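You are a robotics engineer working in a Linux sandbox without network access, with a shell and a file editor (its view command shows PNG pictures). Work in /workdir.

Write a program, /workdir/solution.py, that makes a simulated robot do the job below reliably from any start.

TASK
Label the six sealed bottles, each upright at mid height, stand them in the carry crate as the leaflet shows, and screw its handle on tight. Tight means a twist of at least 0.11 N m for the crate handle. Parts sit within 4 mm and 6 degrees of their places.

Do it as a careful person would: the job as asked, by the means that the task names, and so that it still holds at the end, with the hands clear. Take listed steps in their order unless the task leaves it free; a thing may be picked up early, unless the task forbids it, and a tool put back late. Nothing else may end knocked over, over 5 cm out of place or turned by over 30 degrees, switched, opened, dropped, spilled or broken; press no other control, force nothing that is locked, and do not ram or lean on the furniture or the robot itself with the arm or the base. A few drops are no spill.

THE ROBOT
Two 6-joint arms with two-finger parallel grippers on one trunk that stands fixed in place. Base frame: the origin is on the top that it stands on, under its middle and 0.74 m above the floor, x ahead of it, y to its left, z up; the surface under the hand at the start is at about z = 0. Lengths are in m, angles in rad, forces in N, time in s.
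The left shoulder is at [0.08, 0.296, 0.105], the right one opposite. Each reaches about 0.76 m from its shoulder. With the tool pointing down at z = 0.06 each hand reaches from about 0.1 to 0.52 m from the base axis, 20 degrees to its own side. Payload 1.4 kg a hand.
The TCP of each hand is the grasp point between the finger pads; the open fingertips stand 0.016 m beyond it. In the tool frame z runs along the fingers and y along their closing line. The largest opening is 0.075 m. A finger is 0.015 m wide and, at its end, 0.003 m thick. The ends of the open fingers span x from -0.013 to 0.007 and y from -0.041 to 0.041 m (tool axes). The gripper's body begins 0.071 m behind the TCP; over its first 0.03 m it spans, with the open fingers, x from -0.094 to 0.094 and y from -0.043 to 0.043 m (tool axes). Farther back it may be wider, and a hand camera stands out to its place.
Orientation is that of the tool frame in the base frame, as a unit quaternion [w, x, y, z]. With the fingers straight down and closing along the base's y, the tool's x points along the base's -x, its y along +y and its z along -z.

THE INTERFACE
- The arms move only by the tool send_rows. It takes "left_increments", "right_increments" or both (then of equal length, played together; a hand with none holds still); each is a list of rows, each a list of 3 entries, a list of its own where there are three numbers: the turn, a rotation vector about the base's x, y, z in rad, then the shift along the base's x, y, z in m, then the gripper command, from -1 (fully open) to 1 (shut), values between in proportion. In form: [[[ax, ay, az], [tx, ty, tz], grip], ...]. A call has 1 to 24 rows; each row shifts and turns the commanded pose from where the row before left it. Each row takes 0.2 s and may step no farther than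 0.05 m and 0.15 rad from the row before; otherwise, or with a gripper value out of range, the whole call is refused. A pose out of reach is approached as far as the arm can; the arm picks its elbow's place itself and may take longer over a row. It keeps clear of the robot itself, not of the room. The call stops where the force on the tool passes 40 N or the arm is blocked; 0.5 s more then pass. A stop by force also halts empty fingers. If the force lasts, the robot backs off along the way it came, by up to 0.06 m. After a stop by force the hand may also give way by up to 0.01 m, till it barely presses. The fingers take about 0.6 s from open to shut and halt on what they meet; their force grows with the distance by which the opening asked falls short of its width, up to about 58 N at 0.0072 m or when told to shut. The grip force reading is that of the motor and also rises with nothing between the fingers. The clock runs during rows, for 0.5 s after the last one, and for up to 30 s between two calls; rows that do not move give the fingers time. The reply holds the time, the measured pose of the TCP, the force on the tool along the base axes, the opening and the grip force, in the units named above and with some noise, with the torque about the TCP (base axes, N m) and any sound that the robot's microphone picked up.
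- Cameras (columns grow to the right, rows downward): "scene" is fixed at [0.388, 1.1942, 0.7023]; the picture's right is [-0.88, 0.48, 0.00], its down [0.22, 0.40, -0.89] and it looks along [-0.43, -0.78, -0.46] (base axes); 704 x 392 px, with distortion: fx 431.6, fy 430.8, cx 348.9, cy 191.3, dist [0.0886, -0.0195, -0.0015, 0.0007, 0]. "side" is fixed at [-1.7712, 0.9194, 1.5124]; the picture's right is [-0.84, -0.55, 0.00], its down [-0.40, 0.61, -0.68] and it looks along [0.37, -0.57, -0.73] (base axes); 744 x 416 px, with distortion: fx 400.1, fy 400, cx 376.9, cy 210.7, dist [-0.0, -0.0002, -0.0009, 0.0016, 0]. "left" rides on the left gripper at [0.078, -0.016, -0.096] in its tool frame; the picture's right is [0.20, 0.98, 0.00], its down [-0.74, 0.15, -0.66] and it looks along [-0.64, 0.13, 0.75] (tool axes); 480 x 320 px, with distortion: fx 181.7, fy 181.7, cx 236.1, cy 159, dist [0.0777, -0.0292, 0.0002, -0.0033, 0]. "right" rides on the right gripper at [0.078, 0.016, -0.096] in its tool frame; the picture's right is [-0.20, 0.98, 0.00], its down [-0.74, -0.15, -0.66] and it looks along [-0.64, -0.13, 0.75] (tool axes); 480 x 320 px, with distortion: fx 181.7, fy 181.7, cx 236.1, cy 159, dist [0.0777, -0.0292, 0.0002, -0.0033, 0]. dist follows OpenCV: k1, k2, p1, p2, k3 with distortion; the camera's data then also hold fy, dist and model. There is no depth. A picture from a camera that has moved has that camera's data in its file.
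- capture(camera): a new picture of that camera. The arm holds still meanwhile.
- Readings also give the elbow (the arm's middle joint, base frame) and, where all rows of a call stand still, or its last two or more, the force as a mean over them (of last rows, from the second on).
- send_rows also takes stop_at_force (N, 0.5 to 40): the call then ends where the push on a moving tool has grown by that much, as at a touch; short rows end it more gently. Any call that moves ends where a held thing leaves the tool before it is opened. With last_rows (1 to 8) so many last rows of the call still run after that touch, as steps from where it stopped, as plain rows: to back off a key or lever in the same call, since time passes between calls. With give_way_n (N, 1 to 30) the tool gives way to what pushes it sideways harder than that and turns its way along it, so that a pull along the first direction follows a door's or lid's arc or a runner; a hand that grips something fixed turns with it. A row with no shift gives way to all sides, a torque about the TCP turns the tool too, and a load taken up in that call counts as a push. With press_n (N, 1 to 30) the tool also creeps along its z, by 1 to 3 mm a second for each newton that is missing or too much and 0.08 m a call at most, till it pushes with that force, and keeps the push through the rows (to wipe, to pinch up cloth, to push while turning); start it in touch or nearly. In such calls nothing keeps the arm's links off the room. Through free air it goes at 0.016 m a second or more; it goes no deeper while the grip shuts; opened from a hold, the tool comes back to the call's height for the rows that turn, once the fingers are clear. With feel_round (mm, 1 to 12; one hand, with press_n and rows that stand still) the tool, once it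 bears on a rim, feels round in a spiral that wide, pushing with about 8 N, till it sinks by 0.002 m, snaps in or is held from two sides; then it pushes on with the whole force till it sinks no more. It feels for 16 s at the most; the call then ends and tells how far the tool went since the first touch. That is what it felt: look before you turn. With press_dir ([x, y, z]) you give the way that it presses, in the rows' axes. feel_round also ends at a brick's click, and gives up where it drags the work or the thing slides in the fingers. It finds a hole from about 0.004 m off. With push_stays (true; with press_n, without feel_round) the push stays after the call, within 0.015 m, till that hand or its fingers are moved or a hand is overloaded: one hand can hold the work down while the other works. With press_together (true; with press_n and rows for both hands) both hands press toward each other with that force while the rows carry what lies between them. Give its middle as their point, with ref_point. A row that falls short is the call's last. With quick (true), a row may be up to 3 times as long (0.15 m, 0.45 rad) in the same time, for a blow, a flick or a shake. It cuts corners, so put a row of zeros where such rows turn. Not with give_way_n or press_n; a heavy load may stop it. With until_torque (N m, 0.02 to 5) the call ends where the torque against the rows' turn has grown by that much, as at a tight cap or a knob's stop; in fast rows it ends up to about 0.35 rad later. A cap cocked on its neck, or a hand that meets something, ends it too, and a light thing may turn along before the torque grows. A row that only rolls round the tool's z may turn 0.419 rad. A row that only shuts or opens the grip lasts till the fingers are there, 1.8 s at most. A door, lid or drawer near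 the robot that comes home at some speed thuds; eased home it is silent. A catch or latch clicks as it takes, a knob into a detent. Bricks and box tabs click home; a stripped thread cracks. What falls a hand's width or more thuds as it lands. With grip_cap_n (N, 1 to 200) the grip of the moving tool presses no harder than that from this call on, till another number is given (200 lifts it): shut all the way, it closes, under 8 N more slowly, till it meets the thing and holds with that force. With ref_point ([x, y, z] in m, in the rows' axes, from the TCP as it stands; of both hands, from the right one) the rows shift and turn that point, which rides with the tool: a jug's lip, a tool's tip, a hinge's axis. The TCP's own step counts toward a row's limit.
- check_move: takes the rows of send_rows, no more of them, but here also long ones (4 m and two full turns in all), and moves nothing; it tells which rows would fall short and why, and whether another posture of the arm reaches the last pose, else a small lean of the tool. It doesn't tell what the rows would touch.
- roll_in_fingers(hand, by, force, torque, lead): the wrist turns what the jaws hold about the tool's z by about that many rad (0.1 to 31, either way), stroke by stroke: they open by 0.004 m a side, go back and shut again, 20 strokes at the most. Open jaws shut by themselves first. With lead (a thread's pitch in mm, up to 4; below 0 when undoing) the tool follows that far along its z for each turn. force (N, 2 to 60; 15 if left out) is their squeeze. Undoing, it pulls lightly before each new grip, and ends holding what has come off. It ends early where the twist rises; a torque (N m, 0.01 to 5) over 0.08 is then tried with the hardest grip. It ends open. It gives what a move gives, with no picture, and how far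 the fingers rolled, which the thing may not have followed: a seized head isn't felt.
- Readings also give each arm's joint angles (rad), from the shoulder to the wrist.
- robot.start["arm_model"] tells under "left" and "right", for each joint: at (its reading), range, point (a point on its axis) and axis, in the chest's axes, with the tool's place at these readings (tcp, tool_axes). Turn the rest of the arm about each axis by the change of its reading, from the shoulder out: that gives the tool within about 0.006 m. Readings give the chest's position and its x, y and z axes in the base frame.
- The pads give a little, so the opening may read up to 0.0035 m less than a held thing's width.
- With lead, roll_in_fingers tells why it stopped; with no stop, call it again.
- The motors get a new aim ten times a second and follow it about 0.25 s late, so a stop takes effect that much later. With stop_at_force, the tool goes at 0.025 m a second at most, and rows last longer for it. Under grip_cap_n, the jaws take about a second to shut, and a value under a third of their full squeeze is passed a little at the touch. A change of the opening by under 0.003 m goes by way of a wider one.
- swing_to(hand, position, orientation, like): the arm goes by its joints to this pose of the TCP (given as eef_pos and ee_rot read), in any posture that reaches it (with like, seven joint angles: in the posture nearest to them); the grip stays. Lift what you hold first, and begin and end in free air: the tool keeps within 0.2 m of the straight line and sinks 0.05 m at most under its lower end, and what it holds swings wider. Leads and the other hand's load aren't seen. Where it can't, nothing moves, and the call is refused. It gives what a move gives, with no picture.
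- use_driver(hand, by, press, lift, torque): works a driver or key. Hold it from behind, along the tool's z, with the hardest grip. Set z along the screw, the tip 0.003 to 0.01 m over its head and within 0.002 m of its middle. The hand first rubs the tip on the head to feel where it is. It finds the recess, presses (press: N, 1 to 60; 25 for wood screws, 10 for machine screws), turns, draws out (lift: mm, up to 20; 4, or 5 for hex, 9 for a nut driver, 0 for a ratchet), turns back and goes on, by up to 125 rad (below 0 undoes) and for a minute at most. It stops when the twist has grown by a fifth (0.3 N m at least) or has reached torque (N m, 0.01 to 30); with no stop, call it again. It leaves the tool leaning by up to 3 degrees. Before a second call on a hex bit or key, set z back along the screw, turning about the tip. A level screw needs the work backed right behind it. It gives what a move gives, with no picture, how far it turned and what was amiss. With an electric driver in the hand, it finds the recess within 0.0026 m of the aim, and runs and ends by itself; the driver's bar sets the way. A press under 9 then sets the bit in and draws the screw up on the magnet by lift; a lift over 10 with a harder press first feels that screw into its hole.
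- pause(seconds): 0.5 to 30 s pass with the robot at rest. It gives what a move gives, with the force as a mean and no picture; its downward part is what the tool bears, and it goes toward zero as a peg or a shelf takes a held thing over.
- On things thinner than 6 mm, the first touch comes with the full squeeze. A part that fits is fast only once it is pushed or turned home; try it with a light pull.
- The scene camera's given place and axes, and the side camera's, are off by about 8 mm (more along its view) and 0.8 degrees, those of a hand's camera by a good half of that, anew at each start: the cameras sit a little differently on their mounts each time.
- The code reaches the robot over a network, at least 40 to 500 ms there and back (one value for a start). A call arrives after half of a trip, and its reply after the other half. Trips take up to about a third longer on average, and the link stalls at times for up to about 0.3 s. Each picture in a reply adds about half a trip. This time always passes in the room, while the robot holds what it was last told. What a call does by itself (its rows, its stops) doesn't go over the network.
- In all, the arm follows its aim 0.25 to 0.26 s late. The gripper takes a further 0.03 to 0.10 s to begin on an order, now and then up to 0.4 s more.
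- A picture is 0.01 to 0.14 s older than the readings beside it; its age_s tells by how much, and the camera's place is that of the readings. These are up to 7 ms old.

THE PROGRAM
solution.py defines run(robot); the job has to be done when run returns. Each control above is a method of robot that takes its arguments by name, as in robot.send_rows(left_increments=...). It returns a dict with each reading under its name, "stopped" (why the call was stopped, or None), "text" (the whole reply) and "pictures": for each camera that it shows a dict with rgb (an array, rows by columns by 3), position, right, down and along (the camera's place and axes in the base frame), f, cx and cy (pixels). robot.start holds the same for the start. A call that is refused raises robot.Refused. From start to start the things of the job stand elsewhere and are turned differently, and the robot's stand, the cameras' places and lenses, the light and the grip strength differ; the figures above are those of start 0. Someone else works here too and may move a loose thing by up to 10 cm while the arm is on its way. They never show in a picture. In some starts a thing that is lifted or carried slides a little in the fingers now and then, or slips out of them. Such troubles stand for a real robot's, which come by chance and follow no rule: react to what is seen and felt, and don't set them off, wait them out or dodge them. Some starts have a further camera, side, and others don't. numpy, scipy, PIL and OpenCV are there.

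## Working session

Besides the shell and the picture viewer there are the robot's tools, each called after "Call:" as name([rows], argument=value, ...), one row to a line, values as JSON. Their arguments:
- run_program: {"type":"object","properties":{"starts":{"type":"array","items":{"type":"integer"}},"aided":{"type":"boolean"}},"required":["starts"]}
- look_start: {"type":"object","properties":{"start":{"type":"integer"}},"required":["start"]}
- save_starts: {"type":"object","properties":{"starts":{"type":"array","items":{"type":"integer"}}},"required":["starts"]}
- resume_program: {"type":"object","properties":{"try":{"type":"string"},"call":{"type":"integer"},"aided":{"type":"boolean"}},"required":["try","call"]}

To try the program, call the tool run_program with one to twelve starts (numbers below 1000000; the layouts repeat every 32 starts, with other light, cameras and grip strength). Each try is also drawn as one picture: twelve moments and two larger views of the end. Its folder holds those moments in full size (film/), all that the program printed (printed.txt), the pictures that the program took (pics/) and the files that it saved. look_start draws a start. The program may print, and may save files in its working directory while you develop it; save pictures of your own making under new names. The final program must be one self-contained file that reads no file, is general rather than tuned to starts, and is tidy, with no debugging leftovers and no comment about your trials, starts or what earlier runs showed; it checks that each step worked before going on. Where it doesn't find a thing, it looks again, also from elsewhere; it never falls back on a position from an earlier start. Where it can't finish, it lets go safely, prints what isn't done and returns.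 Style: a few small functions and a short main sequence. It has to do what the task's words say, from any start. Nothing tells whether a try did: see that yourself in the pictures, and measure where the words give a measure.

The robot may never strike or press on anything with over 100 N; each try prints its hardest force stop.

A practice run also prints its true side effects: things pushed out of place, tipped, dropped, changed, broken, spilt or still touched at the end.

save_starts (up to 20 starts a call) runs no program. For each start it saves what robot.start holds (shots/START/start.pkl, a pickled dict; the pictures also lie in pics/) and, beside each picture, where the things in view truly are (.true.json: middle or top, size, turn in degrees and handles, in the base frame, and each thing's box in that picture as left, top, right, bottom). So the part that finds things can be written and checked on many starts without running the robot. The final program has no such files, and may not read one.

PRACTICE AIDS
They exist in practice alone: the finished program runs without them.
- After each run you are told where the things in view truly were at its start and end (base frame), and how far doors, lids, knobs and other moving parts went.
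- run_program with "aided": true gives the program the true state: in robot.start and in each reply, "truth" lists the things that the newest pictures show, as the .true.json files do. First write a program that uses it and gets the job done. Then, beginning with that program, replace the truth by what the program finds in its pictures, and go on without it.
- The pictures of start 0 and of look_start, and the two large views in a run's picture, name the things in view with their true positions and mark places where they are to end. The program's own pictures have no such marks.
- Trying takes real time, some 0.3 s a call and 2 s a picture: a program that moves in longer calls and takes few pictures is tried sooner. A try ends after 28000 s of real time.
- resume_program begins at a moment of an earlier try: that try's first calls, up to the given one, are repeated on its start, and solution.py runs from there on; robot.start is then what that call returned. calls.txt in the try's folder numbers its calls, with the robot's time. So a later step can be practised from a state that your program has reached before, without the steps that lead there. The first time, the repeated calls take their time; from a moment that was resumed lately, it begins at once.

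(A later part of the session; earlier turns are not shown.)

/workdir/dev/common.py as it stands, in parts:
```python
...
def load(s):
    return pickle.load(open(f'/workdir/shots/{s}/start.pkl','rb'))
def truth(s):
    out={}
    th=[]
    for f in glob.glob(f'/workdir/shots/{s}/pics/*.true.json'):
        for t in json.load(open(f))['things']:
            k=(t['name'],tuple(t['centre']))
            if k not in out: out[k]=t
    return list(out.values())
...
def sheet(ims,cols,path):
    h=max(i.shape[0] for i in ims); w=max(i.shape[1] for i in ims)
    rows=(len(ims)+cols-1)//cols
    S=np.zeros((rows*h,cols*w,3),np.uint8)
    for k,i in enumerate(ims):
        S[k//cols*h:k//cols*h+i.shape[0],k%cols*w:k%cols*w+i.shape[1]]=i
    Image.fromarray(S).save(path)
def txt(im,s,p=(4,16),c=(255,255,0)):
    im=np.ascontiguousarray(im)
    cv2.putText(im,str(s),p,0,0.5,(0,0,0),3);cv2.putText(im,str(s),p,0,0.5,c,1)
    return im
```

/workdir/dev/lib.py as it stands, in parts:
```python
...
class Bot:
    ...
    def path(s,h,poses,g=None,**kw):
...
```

```bash
cd /workdir; cat dev/kin.py dev/plan.py dev/lib.py dev/common.py
```

```text
import numpy as np
from scipy.spatial.transform import Rotation as Rot
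np.set_printoptions(precision=4,suppress=True,linewidth=170)
LO=np.array([-2.583,-1.536,0.035,-1.536,0.035,-2.059]);HI=np.array([3.019,2.059,3.054,1.536,3.107,2.059])
def rx(a): c,s=np.cos(a),np.sin(a);return np.array([[1,0,0],[0,c,-s],[0,s,c]])
def ry(a): c,s=np.cos(a),np.sin(a);return np.array([[c,0,s],[0,1,0],[-s,0,c]])
def rz(a): c,s=np.cos(a),np.sin(a);return np.array([[c,-s,0],[s,c,0],[0,0,1]])
SG={'left':1,'right':-1}
def R0(h): s=SG[h];return np.array([[1,0,0],[0,0,-s],[0,s,0.]])
def fk(h,q,pts=False):
    s=SG[h]
    R=rz(-s*q[0]);p=np.array([.06,.3*s,.105])+R@[.02,0,0];P=[p]
    R=R@ry(q[1]);p=p+R@[0,0,.264];P.append(p)
    R=R@ry(q[2]);p=p+R@[-.06,0,.245];P.append(p)
    R=R@ry(q[3]);p=p+R@[0,0,.074];P.append(p)
    R=R@rx(-s*q[4])@ry(q[5])@R0(h);p=p+R@[.044,0,.1663]
    return (p,R,P) if pts else (p,R)
def ik(h,p,R):
    s=SG[h]
    W=np.asarray(p)-R@[.044,0,.1663]-[.06,.3*s,.105]
    az=np.arctan2(W[1],W[0])
    M=rz(-az)@R@R0(h).T
    q5=np.arccos(np.clip(M[1,1],-1,1))
    a=np.arctan2(-s*M[0,1],-s*M[2,1])
    q6=np.arctan2(-s*M[1,0],s*M[1,2])
    x=np.hypot(W[0],W[1])-.02-.074*np.sin(a);z=W[2]-.074*np.cos(a)
    L1,L2=.264,np.hypot(.06,.245)
    c=(x*x+z*z-L1*L1-L2*L2)/(2*L1*L2)
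    if abs(c)>1: return None
    e=np.arccos(c)
    q2=np.arctan2(x,z)-np.arctan2(L2*np.sin(e),L1+L2*c)
    q3=e+np.arctan2(.06,.245)
    q4=(a-q2-q3+np.pi)%(2*np.pi)-np.pi
    return np.array([-s*az,q2,q3,q4,q5,q6])
def margin(h,p,R):
    q=ik(h,p,R)
    return -9 if q is None else min(np.min(q-LO),np.min(HI-q),q[2]-.35)
DOWN=np.diag([-1.,1,-1])
def ori(yaw=0,pitch=0,roll=0):
    return rz(np.radians(yaw))@ry(-np.radians(pitch))@DOWN@rz(np.radians(roll))
if __name__=='__main__':
    from common import *
    for s in [0,1,9]:
        st=load(s)
        for h in SG:
            q=np.delete(st[h+'_joint angles'],2);p,R=fk(h,q)
            print(p,st[h+'_eef_pos'],q,ik(h,p,R))
    print('max z for pitch (rows) vs radius from the arm base (cols)')
    rs=np.arange(.1,.72,.05);print('   ',rs)
    for pit in [-30,-20,-10,0,10,20,30,45,60,75,90]:
        o=[]
        for r in rs:
            zs=[z for z in np.arange(0,.5,.005) if margin('left',[.06+r,.3,z],ori(0,pit))>0.03]
            o.append('%.2f-%.2f'%(min(zs),max(zs)) if zs else '    -    ')
        print('%3d'%pit,' '.join(o))
def az(h,p): return np.degrees(np.arctan2(p[1]-.3*SG[h],p[0]-.06))
def rad(h,p,pitch=0,roll=0,dyaw=0): return np.array(p,float),ori(az(h,p)+dyaw,pitch,roll)
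from kin import *
def axis_rot(a,i):
    c,s=np.cos(a),np.sin(a);R=np.zeros(np.shape(a)+(3,3));j,k=(i+1)%3,(i+2)%3
    R[...,i,i]=1;R[...,j,j]=R[...,k,k]=c;R[...,k,j]=s;R[...,j,k]=-s;return R
def frames(h,Q):
    s=SG[h];Q=np.asarray(Q,float)
    R=axis_rot(-s*Q[...,0],2);p=np.array([.06,.3*s,.105])+R@[.02,0,0];out=[]
    for k,l in((1,[0,0,.264]),(2,[-.06,0,.245]),(3,[0,0,.074])):
        R=R@axis_rot(Q[...,k],1);out.append((p,R));p=p+R@l
    R=R@axis_rot(-s*Q[...,4],0)@axis_rot(Q[...,5],1)@R0(h)
    return out+[(p+R@[.044,0,.1663],R)]
LINKS=[np.array([[0,0,z,.042] for z in(.06,.12,.18,.25)]),np.array([[0,0,0,.045]]+[[-.06,0,z,.034] for z in(.02,.07,.12,.17,.22)]),np.array([[0,0,0,.04],[-.055,0,.074,.04],[0,0,.074,.037]])]
def hand(h,gap):
    S=[[-.044,0,z,.033] for z in(-.1,-.135)]+[[x,y,-.078,.017] for x in(-.08,-.055,-.03,-.005) for y in(-.032,0,.032)]
    S+=[[.086,-.017*SG[h],-.104,.018]]+[[x,-.012*SG[h],-.115,.011] for x in(0,.02,.04,.06)]
    for s in(1,-1):
        for x,z,r in[(.004,.014,.002),(-.006,.012,.002),(.003,.004,.003),(-.011,.002,.003),(.002,-.009,.004),(-.019,-.009,.004),(0,-.024,.007),(-.03,-.024,.006),(-.002,-.04,.01),(-.025,-.04,.01),(-.048,-.042,.008),(-.004,-.056,.013),(-.035,-.058,.013),(-.075,-.06,.012)]:
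            S.append([x,s*(gap/2+r),z,r])
    return np.array(S)
def spheres(h,Q,gap,load=None):
    T=hand(h,gap) if load is None else np.vstack([hand(h,gap),load])
    P=[p[...,None,:]+L[:,:3]@np.swapaxes(R,-1,-2) for (p,R),L in zip(frames(h,Q),LINKS+[T])]
    return np.concatenate(P,-2),np.concatenate([L[:,3] for L in LINKS+[T]])
NARM=sum(len(L) for L in LINKS)
def cyl(x,y,r,top): return ('c',np.array([x,y]),r,top)
def box(x,y,yaw,a,b,top): return ('b',np.array([x,y]),rz(yaw)[:2,:2],np.array([a,b]),top)
def bottle_obs(x,y): return [cyl(x,y,.025,.128),cyl(x,y,.017,.158)]
def dist(P,obs):
    d=P[...,2].copy()
    for o in obs:
        v=P[...,:2]-o[1]
        if o[0]=='c': a=np.hypot(v[...,0],v[...,1])-o[2]
        else:
            w=abs(v@o[2])-o[3];a=np.hypot(np.maximum(w[...,0],0),np.maximum(w[...,1],0))+np.minimum(w.max(-1),0)
        b=P[...,2]-o[-1];d=np.minimum(d,np.hypot(np.maximum(a,0),np.maximum(b,0))+np.minimum(np.maximum(a,b),0))
    return d
def clearance(h,Q,gap,obs,load=None):
    P,r=spheres(h,Q,gap,load);d=(dist(P,obs)-r).min(-1)
    T=P[...,NARM:,:];own=dist(T,[cyl(.06,.3*SG[h],.055,.15)])-r[NARM:]
    up=np.linalg.norm(T[...,None,:]-P[...,None,:4,:],axis=-1)-r[NARM:,None]-.036
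    return np.minimum(d,np.minimum(own.min(-1),up.min((-1,-2))))
def line(a,b,step=.03): return np.linspace(a,b,int(abs(b-a).max()/step)+2)
def route(h,q0,q1,gap,obs,load=None,want=.02,seed=0):
    rng=np.random.default_rng(seed);c0,c1=clearance(h,np.array([q0,q1]),gap,obs,load)
    def free(a,b):
        Q=line(a,b);need=np.minimum(want,np.minimum(c0-.001+.04*abs(Q-q0).max(1),c1-.001+.04*abs(Q-q1).max(1)))
        return (clearance(h,Q,gap,obs,load)>=need).all()
    if free(q0,q1): return [q0,q1]
    trees=[[(q0,None)],[(q1,None)]]
    for it in range(1500):
        T,U=trees[it%2],trees[1-it%2]
        base=T[rng.integers(len(T))][0] if it%3 else q0+(q1-q0)*rng.random()
        q=np.clip(base+rng.normal(size=6)*[.15,.25,.25,.3,.25,.25]+[0,-.1,-.1,-.1,0,0],LO+.05,HI-.05)
        i=min(range(len(T)),key=lambda k:abs(T[k][0]-q).sum())
        if not free(T[i][0],q): continue
        T.append((q,i));j=min(range(len(U)),key=lambda k:abs(U[k][0]-q).sum())
        if free(q,U[j][0]):
            def back(T,k): return [] if k is None else back(T,T[k][1])+[T[k][0]]
            W=back(T,len(T)-1)+back(U,j)[::-1];W=W if it%2==0 else W[::-1];out=[W[0]];k=0
            while k<len(W)-1:
                k=next(m for m in range(len(W)-1,k,-1) if m==k+1 or free(W[k],W[m]));out.append(W[k])
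            return out
def truth_obs(T,skip=()):
    O=[cyl(0,0,.055,.9)]
    for t in T:
        x,y,z=t['centre'];n=t['name'];yaw=np.radians(t['yaw'])
        if any(np.hypot(x-a,y-b)<.02 for a,b in skip): continue
        if n=='sealed bottle' and t['tilt']<10: O+=bottle_obs(x,y)
        elif n=='crate handle': O+=[cyl(x,y,.03,t['foot_top_z'][1])]
        else: O.append(box(x,y,yaw,t['size'][0]/2,t['size'][1]/2,t['foot_top_z'][1]))
        if n=='carry crate': O+=[box(x+.16+k*.04,y,0,.03,.2,.05+k*.05) for k in range(5)]
    return O
from kin import *
import time
def quat2R(q):
    w,x,y,z=q
    return Rot.from_quat([x,y,z,w]).as_matrix()
class Bot:
    def __init__(s,robot):
        s.robot=robot;s.r=dict(robot.start);s.g={h:(-1 if s.r[h+'_finger_gap']>.07 else 1 if s.r[h+'_gripper_force']>2 else 1-2*s.r[h+'_finger_gap']/.075) for h in SG}
        s.cmd={h:s.pose(h) for h in SG};s.log=[];s.moves=[];s.quiet=False
    def pose(s,h): return np.array(s.r[h+'_eef_pos']),quat2R(s.r[h+'_ee_rot'])
    def q(s,h): return np.delete(s.r[h+'_joint angles'],2)
    def upd(s,r,h):
        s.r.update(r)
        extra=[l for l in r['text'].split('\n') if not l.startswith(('left_','right_','chest','clock','left joints','right joints'))]
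        p,R=s.pose(h);pc,Rc=s.cmd[h]
        s.moves.append((h,ik(h,pc,Rc),s.q(h),r['stopped']))
        if not s.quiet or extra or r['stopped']: print('  t%.1f'%r['clock'],p,'e',((p-pc)*1000).round(1),np.degrees(Rot.from_matrix(R@Rc.T).as_rotvec()).round(1),'F',r[h+'_ft_force'],'M',r[h+'_moment'],'gap',r[h+'_finger_gap'],r[h+'_gripper_force'],r['stopped'] or '',extra or '')
    def path(s,h,poses,g=None,**kw):
        if g is not None: s.g[h]=g
        for k in range(0,len(poses),24):
            p0,R0=s.cmd[h];rows=[]
            for p,R in poses[k:k+24]:
                rows.append([Rot.from_matrix(R@R0.T).as_rotvec().tolist(),(np.array(p)-p0).tolist(),s.g[h]]);p0,R0=np.array(p),R
            r=s.robot.send_rows(**{h+'_increments':rows},**kw);s.cmd[h]=(p0,R0);s.upd(r,h)
            if r['stopped']: s.cmd[h]=s.pose(h);break
        return r
    def grip(s,h,g,n=1,**kw): return s.path(h,[s.cmd[h]]*n,g,**kw)
    def go(s,h,p,R,g=None,step=.04,turn=.13,**kw):
        p0,R0=s.cmd[h]
        d=np.array(p)-p0; rv=Rot.from_matrix(R@R0.T).as_rotvec()
        n=int(max(np.linalg.norm(d)/step,np.linalg.norm(rv)/turn))+1
        P=[(p0+d*k/n,Rot.from_rotvec(rv*k/n).as_matrix()@R0) for k in range(1,n+1)]
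        m=min(margin(h,*x) for x in P)
        if m<0: print('MARGIN',m)
        return s.path(h,P,g,**kw)
    def goj(s,h,p,R,g=None,**kw):
        q0=ik(h,*s.cmd[h]);q1=ik(h,p,R)
        if margin(h,p,R)<0: print('MARGIN',margin(h,p,R))
        for n in range(1,100):
            P=[fk(h,q0+(q1-q0)*k/n) for k in range(n+1)]
            if all(np.linalg.norm(a[0]-b[0])<.045 and Rot.from_matrix(a[1]@b[1].T).magnitude()<.14 for a,b in zip(P,P[1:])): break
        return s.path(h,P[1:],g,**kw)
    def fine(s,h,p,R,tol=.001,n=5,gain=.8,**kw):
        for k in range(n):
            pm,Rm=s.pose(h);e=np.array(p)-pm;w=Rot.from_matrix(R@Rm.T).as_rotvec()
            if np.linalg.norm(e)<tol and np.linalg.norm(w)<.012: break
            pc,Rc=s.cmd[h];s.go(h,pc+gain*e,Rot.from_rotvec(w*gain).as_matrix()@Rc,**kw)
    def cap(s,h):
        r=s.robot.capture(camera=h);s.truth=r.get('truth')
        s.log.append(dict(cam=h,r={k:v for k,v in s.r.items() if k not in('pictures','text')},pic=r['pictures'][h],truth=s.truth,cmd=dict(s.cmd),move=len(s.moves)))
        return r['pictures'][h]
    def save(s):
        import pickle;pickle.dump(s.log,open('log.pkl','wb'));pickle.dump(s.moves,open('moves.pkl','wb'))
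from plan import *
def travel(b,h,p,R,obs,load=None,g=None,gap=None,**kw):
    q0=ik(h,*b.cmd[h]);q1=ik(h,p,R);gap=gap or b.r[h+'_finger_gap']
    W=route(h,q0,q1,gap,obs,load);P=[]
    for a,c in zip(W,W[1:]):
        for n in range(1,100):
            Q=[fk(h,q) for q in np.linspace(a,c,n+1)]
            if all(np.linalg.norm(u[0]-v[0])<.04 and Rot.from_matrix(u[1]@v[1].T).magnitude()<.13 for u,v in zip(Q,Q[1:])): break
        P+=Q[1:]
    return b.path(h,P,g,**kw)
import pickle, json, glob, os, numpy as np, cv2
from PIL import Image
def load(s):
    return pickle.load(open(f'/workdir/shots/{s}/start.pkl','rb'))
def truth(s):
    out={}
    th=[]
    for f in glob.glob(f'/workdir/shots/{s}/pics/*.true.json'):
        for t in json.load(open(f))['things']:
            k=(t['name'],tuple(t['centre']))
            if k not in out: out[k]=t
    return list(out.values())
def starts():
    return sorted(int(x) for x in os.listdir('/workdir/shots'))
def sheet(ims,cols,path):
    h=max(i.shape[0] for i in ims); w=max(i.shape[1] for i in ims)
    rows=(len(ims)+cols-1)//cols
    S=np.zeros((rows*h,cols*w,3),np.uint8)
    for k,i in enumerate(ims):
        S[k//cols*h:k//cols*h+i.shape[0],k%cols*w:k%cols*w+i.shape[1]]=i
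    Image.fromarray(S).save(path)
def txt(im,s,p=(4,16),c=(255,255,0)):
    im=np.ascontiguousarray(im)
    cv2.putText(im,str(s),p,0,0.5,(0,0,0),3);cv2.putText(im,str(s),p,0,0.5,c,1)
    return im
```

```bash
cd /workdir; cat dev/vis.py dev/geom.py dev/view.py; cat solution.py
```

```text
from common import *
from kin import *
from scipy.ndimage import map_coordinates
def rv(v): return Rot.from_rotvec(v).as_matrix()
class Cam:
    def __init__(s,d,rgb=None):
        s.d=d;s.p=np.array(d['position'],float)
        U,_,V=np.linalg.svd(np.array([d['right'],d['down'],d['along']],float).T);s.R=U@V
        s.K=np.array([[d['f'],0,d['cx']],[0,d.get('fy',d['f']),d['cy']],[0,0,1]]);s.dist=np.array(d.get('dist',[0]*5),float)
        s.rgb=d['rgb'] if rgb is None else rgb
    def moved(s,x):
        c=Cam.__new__(Cam);c.__dict__=dict(s.__dict__);c.p=s.p+x[:3];c.R=rv(x[3:6])@s.R;return c
    def proj(s,P):
        Q=(np.asarray(P,float)-s.p)@s.R;z=np.maximum(Q[...,2],1e-3);x=Q[...,0]/z;y=Q[...,1]/z
        k1,k2,p1,p2,k3=s.dist;r2=x*x+y*y;rr=np.minimum(r2,3.2);g=1+rr*(k1+rr*(k2+rr*k3))
        return np.stack([s.K[0,0]*(x*g+2*p1*x*y+p2*(rr+2*np.minimum(x*x,3.2)))+s.K[0,2],s.K[1,1]*(y*g+p1*(rr+2*np.minimum(y*y,3.2))+2*p2*x*y)+s.K[1,2]],-1)
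    def ray(s,uv):
        uv=np.asarray(uv,float);n=cv2.undistortPointsIter(uv.reshape(-1,1,2),s.K,s.dist,None,None,(3,30,1e-6)).reshape(uv.shape)
        d=np.concatenate([n,np.ones(n.shape[:-1]+(1,))],-1)@s.R.T
        return d/np.linalg.norm(d,axis=-1,keepdims=True)
    def onz(s,uv,z):
        d=s.ray(uv);return s.p+d*((z-s.p[2])/d[...,2:3])
def rundir(run): return glob.glob(f'/workdir/runs/{run}_*')[0]
def pic(run,name):
    f=f'{rundir(run)}/pics/{name}'
    return Cam(json.load(open(f+'.json')),np.array(Image.open(f+'.png').convert('RGB')))
def seg(a,b,step=.004,n=None):
    a=np.array(a,float);b=np.array(b,float);n=n or max(2,int(np.linalg.norm(b-a)/step));t=(np.arange(n)+.5)/n
    return np.hstack([a+t[:,None]*(b-a),np.tile((b-a)/np.linalg.norm(b-a),(n,1))])
def poly(P,step=.004): return np.vstack([seg(P[i],P[(i+1)%len(P)],step) for i in range(len(P))])
def rect(a,b,z,c=(0,0)): return poly([[c[0]-a,c[1]-b,z],[c[0]+a,c[1]-b,z],[c[0]+a,c[1]+b,z],[c[0]-a,c[1]+b,z]])
def place(E,x,y,yaw,z=0): R=rz(yaw);return np.hstack([E[:,:3]@R.T+[x,y,z],E[:,3:]@R.T])
def label_edges():
    a=np.linspace(-.78,.78,9);c=.0185;zc=.021
    arc=np.c_[.0252*np.sin(a),0*a,zc+.0252*np.cos(a),np.cos(a),0*a,-np.sin(a)]
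    return np.vstack([arc+[0,-.02,0,0,0,0],seg([c,-.02,.038],[c,.02,.038]),arc*[1,1,1,-1,-1,-1]+[0,.02,0,0,0,0],seg([-c,.02,.038],[-c,-.02,.038])])
def rack_edges():
    return np.vstack([place(label_edges(),x,y,0) for x in(-.033,.033) for y in(-.055,0,.055)])
def find(cam,F,E,rng,signed=True,mask=None,thr=4):
    u=cam.proj(E[:,:3]);t=cam.proj(E[:,:3]+1e-4*E[:,3:])-u;t/=np.linalg.norm(t,axis=1,keepdims=True)+1e-12
    n=np.c_[-t[:,1],t[:,0]];s=np.arange(-rng-1,rng+1.01,.5)
    q=u[:,None]+s[None,:,None]*n[:,None]
    v=sum(map_coordinates(F,[q[...,1]+k*t[:,1:2],q[...,0]+k*t[:,0:1]],order=1,mode='nearest') for k in(-1,0,1))/3
    g=v[:,:-2]-v[:,2:];g=g if signed else abs(g);s=s[1:-1]
    k=np.clip(np.argmax(g*(1-.3*(s/rng)**2),1),1,len(s)-2);i=np.arange(len(k))
    a,b,c=g[i,k-1],g[i,k],g[i,k+1];o=s[k]+.5*np.clip((a-c)/(2*(a-2*b+c)-1e-9),-1,1)
    e=u+o[:,None]*n;H,W=F.shape
    ok=(b>thr)&(b>=a)&(b>=c)&(u[:,0]>2)&(u[:,0]<W-3)&(u[:,1]>2)&(u[:,1]<H-3)&((E[:,:3]-cam.p)@cam.R[:,2]>.01)
    if mask is not None: ok&=~mask[np.clip(e[:,1].round().astype(int),0,H-1),np.clip(e[:,0].round().astype(int),0,W-1)]
    return e,n,ok
def draw(cam,Es,sc=3,crop=None,rot=True,pts=None):
    im=cv2.resize(cam.rgb,None,fx=sc,fy=sc,interpolation=cv2.INTER_CUBIC)
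    for E in Es:
        for u in cam.proj(E[:,:3])[(E[:,:3]-cam.p)@cam.R[:,2]>.01]:
            if abs(u).max()<2000: cv2.circle(im,tuple((((u+.5)*sc-.5)*8).round().astype(int).tolist()),8,(255,0,255),-1,16,3)
    if pts is not None:
        for u in pts: cv2.circle(im,tuple((((u+.5)*sc-.5)*8).round().astype(int).tolist()),8,(0,255,0),-1,16,3)
    if rot: im=im[::-1,::-1]
    if crop: im=im[int(crop[1]*sc):int(crop[3]*sc),int(crop[0]*sc):int(crop[2]*sc)]
    return np.ascontiguousarray(im)
def gray(c): return cv2.GaussianBlur(c.rgb.astype(np.float32).mean(2),(0,0),.6)
def align(x0,setup,sig,ranges=(10,7,5,3,2,2),soft=1.):
    """setup(x)->list of (cam,F,E,signed,mask)"""
    x=np.array(x0,float);sig=np.array(sig,float)
    for rng in ranges:
        S=setup(x);M=[find(c,F,E,rng,sg,m) for c,F,E,sg,m in S]
        def res(x): return np.concatenate([((c.proj(E[:,:3])-e)*n).sum(1)[ok] for (c,F,E,sg,m),(e,n,ok) in zip(setup(x),M)])
        r=res(x);J=np.array([(res(x+np.eye(len(x))[i]*1e-5)-r)/1e-5 for i in range(len(x))]).T
        d=np.zeros(len(x))
        for it in range(6):
            rr=r+J@d;w=1/(1+(rr/max(soft*.4,rng*.2*soft))**2)
            Hh=(J.T*w)@J+np.diag(1/sig**2);d=-np.linalg.solve(Hh,(J.T*w)@r+(x-x0)/sig**2)
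        x=x+d
    rr=r+J@d
    return x,dict(n=len(rr),inl=int((abs(rr)<.7).sum()),med=np.median(abs(rr)),sd=np.sqrt(np.diag(np.linalg.inv(Hh)))*.5,M=M)
def logs(run): return pickle.load(open(rundir(run)+'/log.pkl','rb'))
def grid(im,x0,y0,sc,step=10):
    im=im.copy()
    for x in range((x0+step-1)//step*step,int(x0+im.shape[1]//sc),step):
        u=int((x-x0+.5)*sc);cv2.line(im,(u,0),(u,8),(0,255,255),1);cv2.putText(im,str(x),(u-12,20),0,.35,(0,255,255),1)
        for y in range((y0+step-1)//step*step,int(y0+im.shape[0]//sc),step):
            v=int((y-y0+.5)*sc);cv2.circle(im,(u,v),1,(0,255,255),-1)
    for y in range((y0+step-1)//step*step,int(y0+im.shape[0]//sc),step):
        v=int((y-y0+.5)*sc);cv2.putText(im,str(y),(0,v+4),0,.35,(0,255,255),1)
    return im
def zoom(c,box,sc,Es=(),gamma=1.,step=10):
    im=draw(c,Es,sc,box,rot=False)
    if gamma!=1: im=(255*(im/255.)**gamma).astype(np.uint8)
    return grid(im,box[0],box[1],sc,step)
def toolcam(c,r,h):
    w,x,y,z=r[h+'_ee_rot'];R=Rot.from_quat([x,y,z,w]).as_matrix();t=c.moved(np.zeros(6))
    t.p=R.T@(c.p-r[h+'_eef_pos']);t.R=R.T@c.R;return t
def fitrack(c,E):
    F=cv2.GaussianBlur(c.rgb[...,2].astype(np.float32),(0,0),.6)
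    x,i=align(np.zeros(6),lambda x:[(c.moved(x),F,E,True,None)],[.008]*3+[.04]*3,(12,10,7,5,3,2,2))
    return c.moved(x),x,i
def tri(obs):
    A=np.zeros((3,3));b=np.zeros(3)
    for c,u in obs:
        d=c.ray(u);M=np.eye(3)-np.outer(d,d);A+=M;b+=M@c.p
    P=np.linalg.solve(A,b);return P,[np.round(np.linalg.norm(c.proj(P)-u),1) for c,u in obs]
from vis import *
def boxedges(lo,hi,n=(14,10,4),bottom=True):
    E=[]
    for ax in range(3):
        o=[a for a in range(3) if a!=ax]
        for u in(lo,hi):
            for v in(lo,hi):
                a=np.zeros(3);a[o[0]]=u[o[0]];a[o[1]]=v[o[1]];b=a.copy();a[ax]=lo[ax];b[ax]=hi[ax]
                if n[ax] and (bottom or ax==2 or a[2]==hi[2]): E.append(seg(a,b,n=n[ax]))
    return np.vstack(E)
def hidden(P,eye,boxes):
    d=eye-P;d=np.where(abs(d)<1e-9,1e-9,d);out=np.zeros(len(P),bool)
    for lo,hi in boxes:
        a=(np.array(lo)+2e-4-P)/d;b=(np.array(hi)-2e-4-P)/d
        t0=np.minimum(a,b).max(1);t1=np.maximum(a,b).min(1);out|=(t1>np.maximum(t0,0))
    return out
def findc(cam,F,E,rng,mask=None,thr=5):
    u=cam.proj(E[:,:3]);t=cam.proj(E[:,:3]+1e-4*E[:,3:])-u;t/=np.linalg.norm(t,axis=1,keepdims=True)+1e-12
    n=np.c_[-t[:,1],t[:,0]];s=np.arange(-rng-1,rng+1.01,.5)
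    q=(u[:,None]+s[None,:,None]*n[:,None])
    v=sum(cv2.remap(F,(q+k*t[:,None]).astype(np.float32),None,cv2.INTER_LINEAR,borderMode=cv2.BORDER_REPLICATE) for k in(-1,0,1))/3
    g=np.linalg.norm(v[:,:-2]-v[:,2:],axis=2);s=s[1:-1]
    k=np.clip(np.argmax(g*(1-.5*(s/rng)**2),1),1,len(s)-2);i=np.arange(len(k))
    a,b,c=g[i,k-1],g[i,k],g[i,k+1];o=s[k]+.5*np.clip((a-c)/(2*(a-2*b+c)-1e-9),-1,1)
    e=u+o[:,None]*n;H,W=F.shape[:2]
    ok=(b>thr)&(b>=a)&(b>=c)&(u[:,0]>2)&(u[:,0]<W-3)&(u[:,1]>2)&(u[:,1]<H-3)&((E[:,:3]-cam.p)@cam.R[:,2]>.01)
    if mask is not None: ok&=~mask[np.clip(e[:,1].round().astype(int),0,H-1),np.clip(e[:,0].round().astype(int),0,W-1)]
    return e,n,ok
def ring(r,z,n=24,c=(0,0)):
    a=np.arange(n)*2*np.pi/n;return np.c_[c[0]+r*np.cos(a),c[1]+r*np.sin(a),z+0*a,-np.sin(a),np.cos(a),0*a]
def sides(eye,r,z0,z1,n=5,r1=None):
    a=np.arctan2(eye[1],eye[0]);d=np.hypot(eye[0],eye[1]);r1=r1 or r;E=[]
    for s in(1,-1):
        b=a+s*np.arccos(min(r/d,1));u=np.array([np.cos(b),np.sin(b)]);E.append(seg([*(r*u),z0],[*(r1*u),z1],n=n))
    return np.vstack(E)
def facing(E,eye): return ((eye[:2]-E[:,:2])*E[:,:2]).sum(1)>0
def crate(p,eye):
    a,b,h,ra,rb,rw,bw,bh,dx,dt,dh,sr,sh,fl=p
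    B=[([-a,-b,0],[a,-b+.002,h]),([-a,b-.002,0],[a,b,h]),([-a,-b,0],[-a+.002,b,h]),([a-.002,-b,0],[a,b,h]),([-a,-bw,0],[a,bw,bh]),([dx-dt,-b,0],[dx+dt,b,dh]),([-dx-dt,-b,0],[-dx+dt,b,dh]),([-a,-b,0],[a,b,fl])]
    def rc(a,b,z): return boxedges([-a,-b,0],[a,b,z],(20,16,0),False)
    E=np.vstack([rc(a,b,0),boxedges([-a,-b,0],[a,b,h-.004],(0,0,6)),rc(ra,rb,h),rc(ra-rw,rb-rw,h)]+[seg([-.08,s*bw,z],[.08,s*bw,z],n=20) for s in(1,-1) for z in(bh,fl)]+[seg([s*dx+t*dt,u*.012,dh],[s*dx+t*dt,u*.06,dh],n=8) for s in(1,-1) for t in(1,-1) for u in(1,-1)]+[ring(sr,sh,8),sides(eye,sr,bh+.002,bh+.008,3)])
    return E,~hidden(E[:,:3],eye,B)
def rack(p,eye):
    a,b,h,ry_,rw,rl,rh=p
    B=[([-a,-b,0],[a,b,h])]+[([s*ry_-rw,-rl,0],[s*ry_+rw,rl,rh]) for s in(1,-1)]+[([x-.017,y-.02,.038],[x+.017,y+.02,.0445]) for x in(-.033,.033) for y in(-.055,0,.055)]
    E=np.vstack([boxedges(*B[0],(14,20,0)),boxedges(*B[1],(2,30,6),False),boxedges(*B[2],(2,30,6),False)])
    n=len(E);E=np.vstack([E,rack_edges()]);ok=~hidden(E[:,:3],eye,B);ok[n:]=True
    return E,ok
def cradle(p,eye):
    a,b,h,x1,x2,t,w,vh,v0,vw,s0,s1,sw,sh=p
    B=[([-a,-b,0],[a,b,h]),([s0,-sw,0],[s1,sw,sh])]
    E=[boxedges(*B[0],(20,10,0)),boxedges(*B[1],(2,8,4),False)]
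    for x in(x1,x2):
        for s in(1,-1):
            for u in(x-t,x+t): E+=[seg([u,0,v0],[u,s*vw,vh],n=6),seg([u,s*w,h],[u,s*w,vh],n=3)]
            E+=[seg([x-t,s*w,vh],[x+t,s*w,vh],n=2)]
            for k in range(1,6): B.append(([x-t,min(s*vw*k/5,s*w),0],[x+t,max(s*vw*k/5,s*w),v0+(vh-v0)*k/5-.0005]))
    E=np.vstack(E);return E,~hidden(E[:,:3],eye,B)
def handle(p,eye):
    r0,h0,r1,h1,sr,a,b,z0,z1=p
    R=[ring(r0,0),ring(r0,h0),ring(r1,h1),sides(eye,r1,h0+.003,h1-.002),sides(eye,sr,h1+.005,z0-.01,16),boxedges([-a,-b,z0],[a,b,z1],(8,2,2))]
    E=np.vstack(R);ok=~hidden(E[:,:3],eye,[([-a,-b,z0],[a,b,z1]),([-r1*.8,-r1*.8,0],[r1*.8,r1*.8,h1])]);ok[:24]&=facing(R[0],eye)
    return E,ok
def gmask(c):
    g=cv2.GaussianBlur(c.rgb,(0,0),1).astype(int);m=np.zeros(g.shape[:2],np.uint8)
    for P in c.gpoly: cv2.fillPoly(m,[np.array(P,np.int32)],1)
    return cv2.dilate(m,np.ones((7,7)))>0
GL=[[(191,119),(172,141),(99,195),(83,214),(110,270),(100,320),(370,320),(397,264),(365,214),(314,163),(295,137),(286,155),(282,235),(255,236),(245,257),(168,251),(182,190),(194,130)]]
if __name__=='__main__':
    C=pickle.load(open('../tmp/C.pkl','rb'))
    for n in['015','019','022']:
        c=pic('006',n+'_left');c0=pic('006','017_left');c1=C['017']
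        dR=c0.R.T@c1.R;dp=c0.R.T@(c1.p-c0.p);c.p=c.p+c.R@dp;c.R=c.R@dR;C[n]=c
    names=list(C);cams=[C[n] for n in names]
    for n,c in C.items():
        c.gpoly=GL if n!='r' else [[(288,127),(285,190),(295,260),(200,245),(186,160),(178,146),(150,190),(100,240),(70,320),(420,320),(410,220),(320,170)]];c.mask=gmask(c);c.F=cv2.GaussianBlur(c.rgb.astype(np.float32),(0,0),.6)
    O=[(crate,[.377,.058,np.radians(-92)],[.085,.064,.04,.0865,.0655,.004,.009,.036,.028,.001,.037,.003,.048,.003]),
       (rack,[.219,-.139,np.radians(-173)],[.055,.09,.008,.033,.004,.085,.045]),
       (cradle,[.203,.045,np.radians(-90)],[.075,.035,.008,-.05,.04,.006,.033,.028,.01,.028,-.075,-.067,.022,.036]),
       (handle,[.394,-.15,np.radians(-59)],[.026,.008,.015,.035,.006,.029,.008,.15,.166])]
    if os.path.exists('../tmp/O.pkl'): O=[(f,a,b) for (f,_,_),(a,b) in zip(O,pickle.load(open('../tmp/O.pkl','rb')))]
    x0=np.concatenate([np.zeros(6*len(cams))]+[np.r_[a,b] for f,a,b in O]);sig=np.concatenate([[.004]*3+[.02]*3]*len(cams)+[[.0003,.0003,.005]+[.003]*len(b) for f,a,b in O])
    def setup(x):
        out=[]
        for i,c in enumerate(cams):
            c=c.moved(x[6*i:6*i+6]);k=6*len(cams);Es=[];Vs=[]
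            for f,a,b in O:
                q=x[k:k+3];p=x[k+3:k+3+len(b)];k+=3+len(b)
                E,v=f(p,rz(-q[2])@(c.p-[q[0],q[1],0]));Es.append(place(E,*q));Vs.append(v)
            out.append((c,np.vstack(Es),np.concatenate(Vs)))
        return out
    x=x0.copy()
    for rng in(5,4,3,2.5,2,1.5,1.5):
        S=setup(x);M=[]
        for c,E,v in S:
            e,n,ok=findc(c,c.F,E,rng,c.mask);M.append((e,n,ok&v))
        res=lambda x:np.concatenate([((c.proj(E[:,:3])-e)*n).sum(1)[ok] for (c,E,v),(e,n,ok) in zip(setup(x),M)])
        r=res(x);J=np.array([(res(x+np.eye(len(x))[i]*1e-5)-r)/1e-5 for i in range(len(x))]).T;d=0*x
        for it in range(8):
            rr=r+J@d;w=1/(1+(rr/max(.4,rng*.2))**2);d=-np.linalg.solve((J.T*w)@J+np.diag(1/sig**2),(J.T*w)@r+(x-x0)/sig**2)
        x=x+d;print(rng,len(r),np.median(abs(rr)))
    k=6*len(cams);sv=[]
    for f,a,b in O:
        print(f.__name__,x[k:k+2],np.degrees(x[k+2]),(x[k+3:k+3+len(b)]*1000).round(1));sv.append((a,x[k+3:k+3+len(b)]));k+=3+len(b)
    pickle.dump(sv,open('../tmp/O_new.pkl','wb'))
    S=dict(zip(names,setup(x)));pickle.dump({n:S[n][0] for n in S},open('../tmp/C2.pkl','wb'))
    sheet([draw(S[n][0],[S[n][1][S[n][2]]],3,b) for n,b in [('017',(130,110,400,300)),('029',(0,100,320,290)),('022',(20,60,340,320)),('r',(120,110,400,320))]],2,'../tmp/v.png')
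import sys
from common import *
# usage: view.py run glob cols scale rot180
run,pat,cols,sc=sys.argv[1],sys.argv[2],int(sys.argv[3]),float(sys.argv[4])
rot=len(sys.argv)>5 and sys.argv[5]=='r'
d=glob.glob(f'/workdir/runs/{run}_*')[0]
fs=[]
for p in pat.split(','): fs+=sorted(glob.glob(f'{d}/{p}.png'))
ims=[]
for f in fs:
    im=np.array(Image.open(f).convert('RGB'))
    if rot: im=im[::-1,::-1]
    im=cv2.resize(im,None,fx=sc,fy=sc,interpolation=cv2.INTER_CUBIC if sc>1 else cv2.INTER_AREA)
    ims.append(txt(im,os.path.basename(f)[:-4]))
sheet(ims,cols,'/workdir/tmp/v.png');print(len(ims))
import sys; sys.path.insert(0,'/workdir/dev')
from lib import *
L='left'
CAMP=np.array([.078,-.0162,-.0966]);ALONG=np.array([-.6431,.1331,.7542])
def run(robot):
    b=Bot(robot);b.quiet=True;T=list(robot.start['truth']);rng=np.random.default_rng(1)
    c=[t for t in T if t['name']=='carry crate'][0]['centre'];lab=np.mean([t['centre'] for t in T if t['name']=='sticky label'],0)
    obs=truth_obs(T)+[box(.3,-.45,0,.3,.25,.45),box(.2,lab[1]+.12,0,.1,.2,.05),box(.3,lab[1]-.3,0,.25,.12,.12)]
    n=0
    while n<26:
        p=np.array([rng.uniform(.12,.45),rng.uniform(lab[1]-.05,c[1]+.2),rng.uniform(.08,.28)])
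        R=rz(np.radians(az(L,p)))@ry(-np.radians(rng.uniform(-15,50)))@rx(np.radians(rng.uniform(-45,45)))@DOWN@rz(rng.uniform(-2,2))
        if margin(L,p,R)<.08 or clearance(L,ik(L,p,R),.075,obs)<.03: continue
        cp=p+R@CAMP;good=0
        for t in(c,lab):
            d=R.T@(np.array(t)-cp);dd=np.linalg.norm(d);d/=dd
            good+=dd<.33 and d@ALONG>.7 and d[0]>-.55
        if not good: continue
        if route(L,ik(L,*b.cmd[L]),ik(L,p,R),.075,obs) is None: continue
        travel(b,L,p,R,obs);b.grip(L,-1);b.cap(L);n+=1
        if n%4==0:
            for k in range(3): b.fine(L,p,R,n=1)
            b.cap(L)
    b.save()
```

View /workdir/start0/pics/000_scene.png

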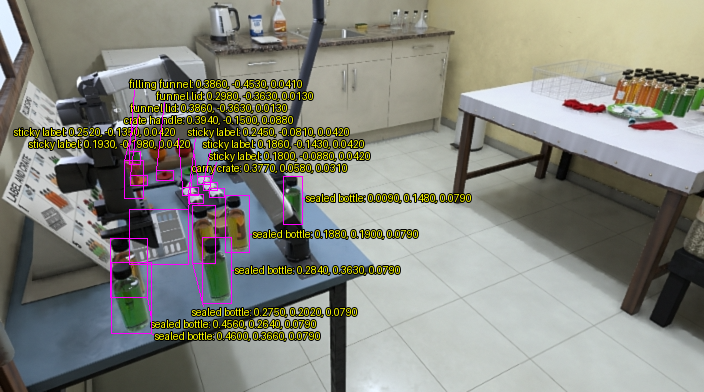

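```bash
cd /workdir; ls runs/006_start0 runs/006_start0/pics | head -80; cat runs/006_start0/calls.txt | head -50; python3 -c "
import sys;sys.path.insert(0,'dev')
from common import *
for t in truth(0): print(t)
"
```

```text
runs/006_start0:
calls.txt
film
film.png
pics
printed.txt
solution.py

runs/006_start0/pics:
000_left.json
000_left.png
000_right.json
000_right.png
000_scene.json
000_scene.png
000_side.json
000_side.png
003_left.json
003_left.png
005_left.json
005_left.png
008_left.json
008_left.png
010_left.json
010_left.png
012_left.json
012_left.png
015_left.json
015_left.png
017_left.json
017_left.png
019_left.json
019_left.png
022_left.json
022_left.png
024_left.json
024_left.png
026_left.json
026_left.png
029_left.json
029_left.png
030_scene.json
030_scene.png
1 0.9 s send_rows
2 2.6 s send_rows
3 2.9 s capture
4 4.3 s send_rows
5 4.6 s capture
6 5.8 s send_rows
7 6.1 s capture
8 7.5 s send_rows
9 7.8 s capture
10 9.4 s send_rows
11 9.7 s capture
12 11.0 s send_rows
13 11.2 s capture
14 13.1 s send_rows
15 13.3 s capture
16 14.8 s send_rows
17 15.0 s capture
18 16.2 s send_rows
19 16.5 s capture
20 17.9 s send_rows
21 18.2 s capture
22 20.4 s send_rows
23 20.6 s capture
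24 22.1 s send_rows
25 22.2 s capture
26 22.6 s capture
{'name': 'carry crate', 'centre': [0.377, 0.058, 0.031], 'size': [0.17, 0.128, 0.062], 'yaw': -92.0, 'tilt': 0, 'foot_top_z': [0.0, 0.062], 'box': [133, 135, 172, 162]}
{'name': 'sealed bottle', 'centre': [0.188, 0.19, 0.079], 'size': [0.05, 0.05, 0.157], 'yaw': -57.0, 'tilt': 0, 'foot_top_z': [0.0, 0.157], 'box': [138, 153, 158, 179]}
{'name': 'sticky label', 'centre': [0.18, -0.088, 0.042], 'size': [0.037, 0.04, 0.008], 'yaw': -173.0, 'tilt': 0, 'foot_top_z': [0.038, 0.046]}
{'name': 'sealed bottle', 'centre': [0.275, 0.202, 0.079], 'size': [0.05, 0.05, 0.157], 'yaw': 50.0, 'tilt': 0, 'foot_top_z': [0.0, 0.157], 'box': [128, 148, 146, 173]}
{'name': 'sticky label', 'centre': [0.186, -0.143, 0.042], 'size': [0.037, 0.04, 0.008], 'yaw': -173.0, 'tilt': 0, 'foot_top_z': [0.038, 0.046]}
{'name': 'sealed bottle', 'centre': [0.456, 0.264, 0.079], 'size': [0.05, 0.05, 0.157], 'yaw': 102.0, 'tilt': 0, 'foot_top_z': [0.0, 0.157], 'box': [97, 145, 118, 169]}
{'name': 'sticky label', 'centre': [0.193, -0.198, 0.042], 'size': [0.037, 0.04, 0.008], 'yaw': -173.0, 'tilt': 0, 'foot_top_z': [0.038, 0.046], 'box': [202, 133, 210, 139]}
{'name': 'sealed bottle', 'centre': [0.009, 0.148, 0.079], 'size': [0.05, 0.05, 0.157], 'yaw': 95.0, 'tilt': 0, 'foot_top_z': [0.0, 0.157], 'box': [167, 160, 185, 187]}
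{'name': 'sticky label', 'centre': [0.245, -0.081, 0.042], 'size': [0.037, 0.04, 0.008], 'yaw': -173.0, 'tilt': 0, 'foot_top_z': [0.038, 0.046], 'box': [180, 139, 189, 145]}
{'name': 'sealed bottle', 'centre': [0.284, 0.363, 0.079], 'size': [0.05, 0.05, 0.157], 'yaw': 7.0, 'tilt': 0, 'foot_top_z': [0.0, 0.157], 'box': [98, 164, 120, 191]}
{'name': 'sticky label', 'centre': [0.252, -0.135, 0.042], 'size': [0.037, 0.04, 0.008], 'yaw': -173.0, 'tilt': 0, 'foot_top_z': [0.038, 0.046]}
{'name': 'sealed bottle', 'centre': [0.46, 0.366, 0.079], 'size': [0.05, 0.05, 0.157], 'yaw': 98.0, 'tilt': 0, 'foot_top_z': [0.0, 0.157], 'box': [78, 152, 101, 179]}
{'name': 'crate handle', 'centre': [0.394, -0.15, 0.088], 'size': [0.058, 0.016, 0.156], 'yaw': -59.0, 'tilt': 0, 'foot_top_z': [0.01, 0.166], 'box': [167, 108, 178, 130]}
{'name': 'funnel lid', 'centre': [0.386, -0.363, 0.013], 'size': [0.058, 0.058, 0.026], 'yaw': -90.0, 'tilt': 0, 'foot_top_z': [0.0, 0.026], 'box': [202, 114, 212, 120]}
{'name': 'funnel lid', 'centre': [0.298, -0.363, 0.013], 'size': [0.058, 0.058, 0.026], 'yaw': -90.0, 'tilt': 0, 'foot_top_z': [0.0, 0.026], 'box': [212, 118, 219, 125]}
{'name': 'filling funnel', 'centre': [0.386, -0.453, 0.041], 'size': [0.056, 0.056, 0.078], 'yaw': -90.0, 'tilt': 0, 'foot_top_z': [0.002, 0.08]}
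```

```bash
cd /workdir/dev; python3 view.py 006 'pics/003_left,pics/005_left,pics/008_left,pics/010_left' 2 2 r
```

```text
4
```

View /workdir/tmp/v.png

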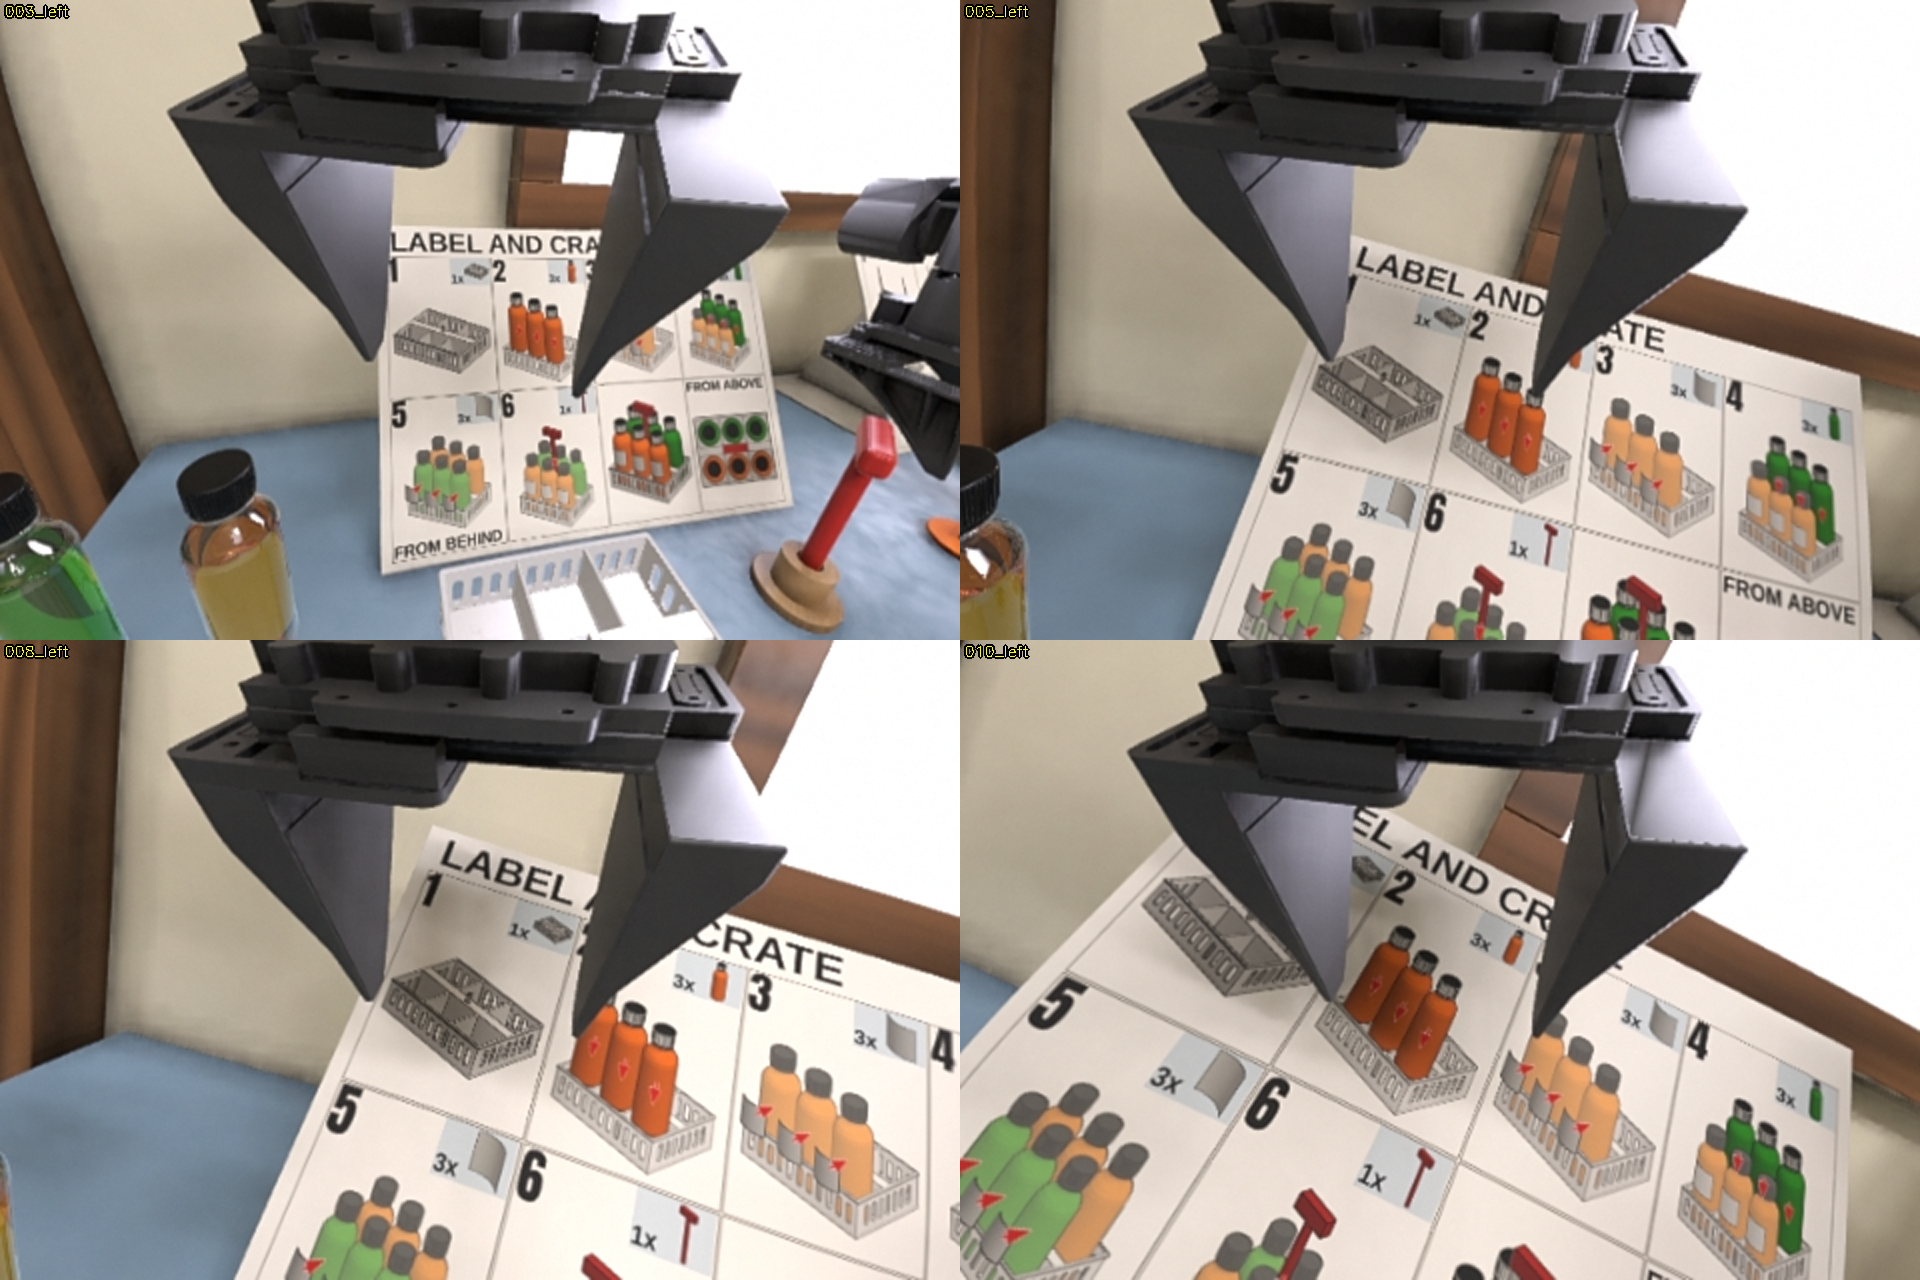

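```bash
cd /workdir/dev; python3 - <<'E'
from vis import *
ims=[]
for r in ['009_start0','009_start11','009_start25']:
    L=pickle.load(open(f'/workdir/runs/{r}/log.pkl','rb'))
    print(r,len(L))
    for k in [0,7,14,21]: ims.append(txt(L[k]['pic']['rgb'][::-1,::-1].copy(),f'{r} {k}'))
sheet(ims,4,'/workdir/tmp/v.png')
E
ls /workdir/tmp
```

```text
009_start0 32
009_start11 32
009_start25 32
C.pkl
C2.pkl
O_new.pkl
sc0.png
sc1.png
sc2.png
sc3.png
v.png
v2.png
```

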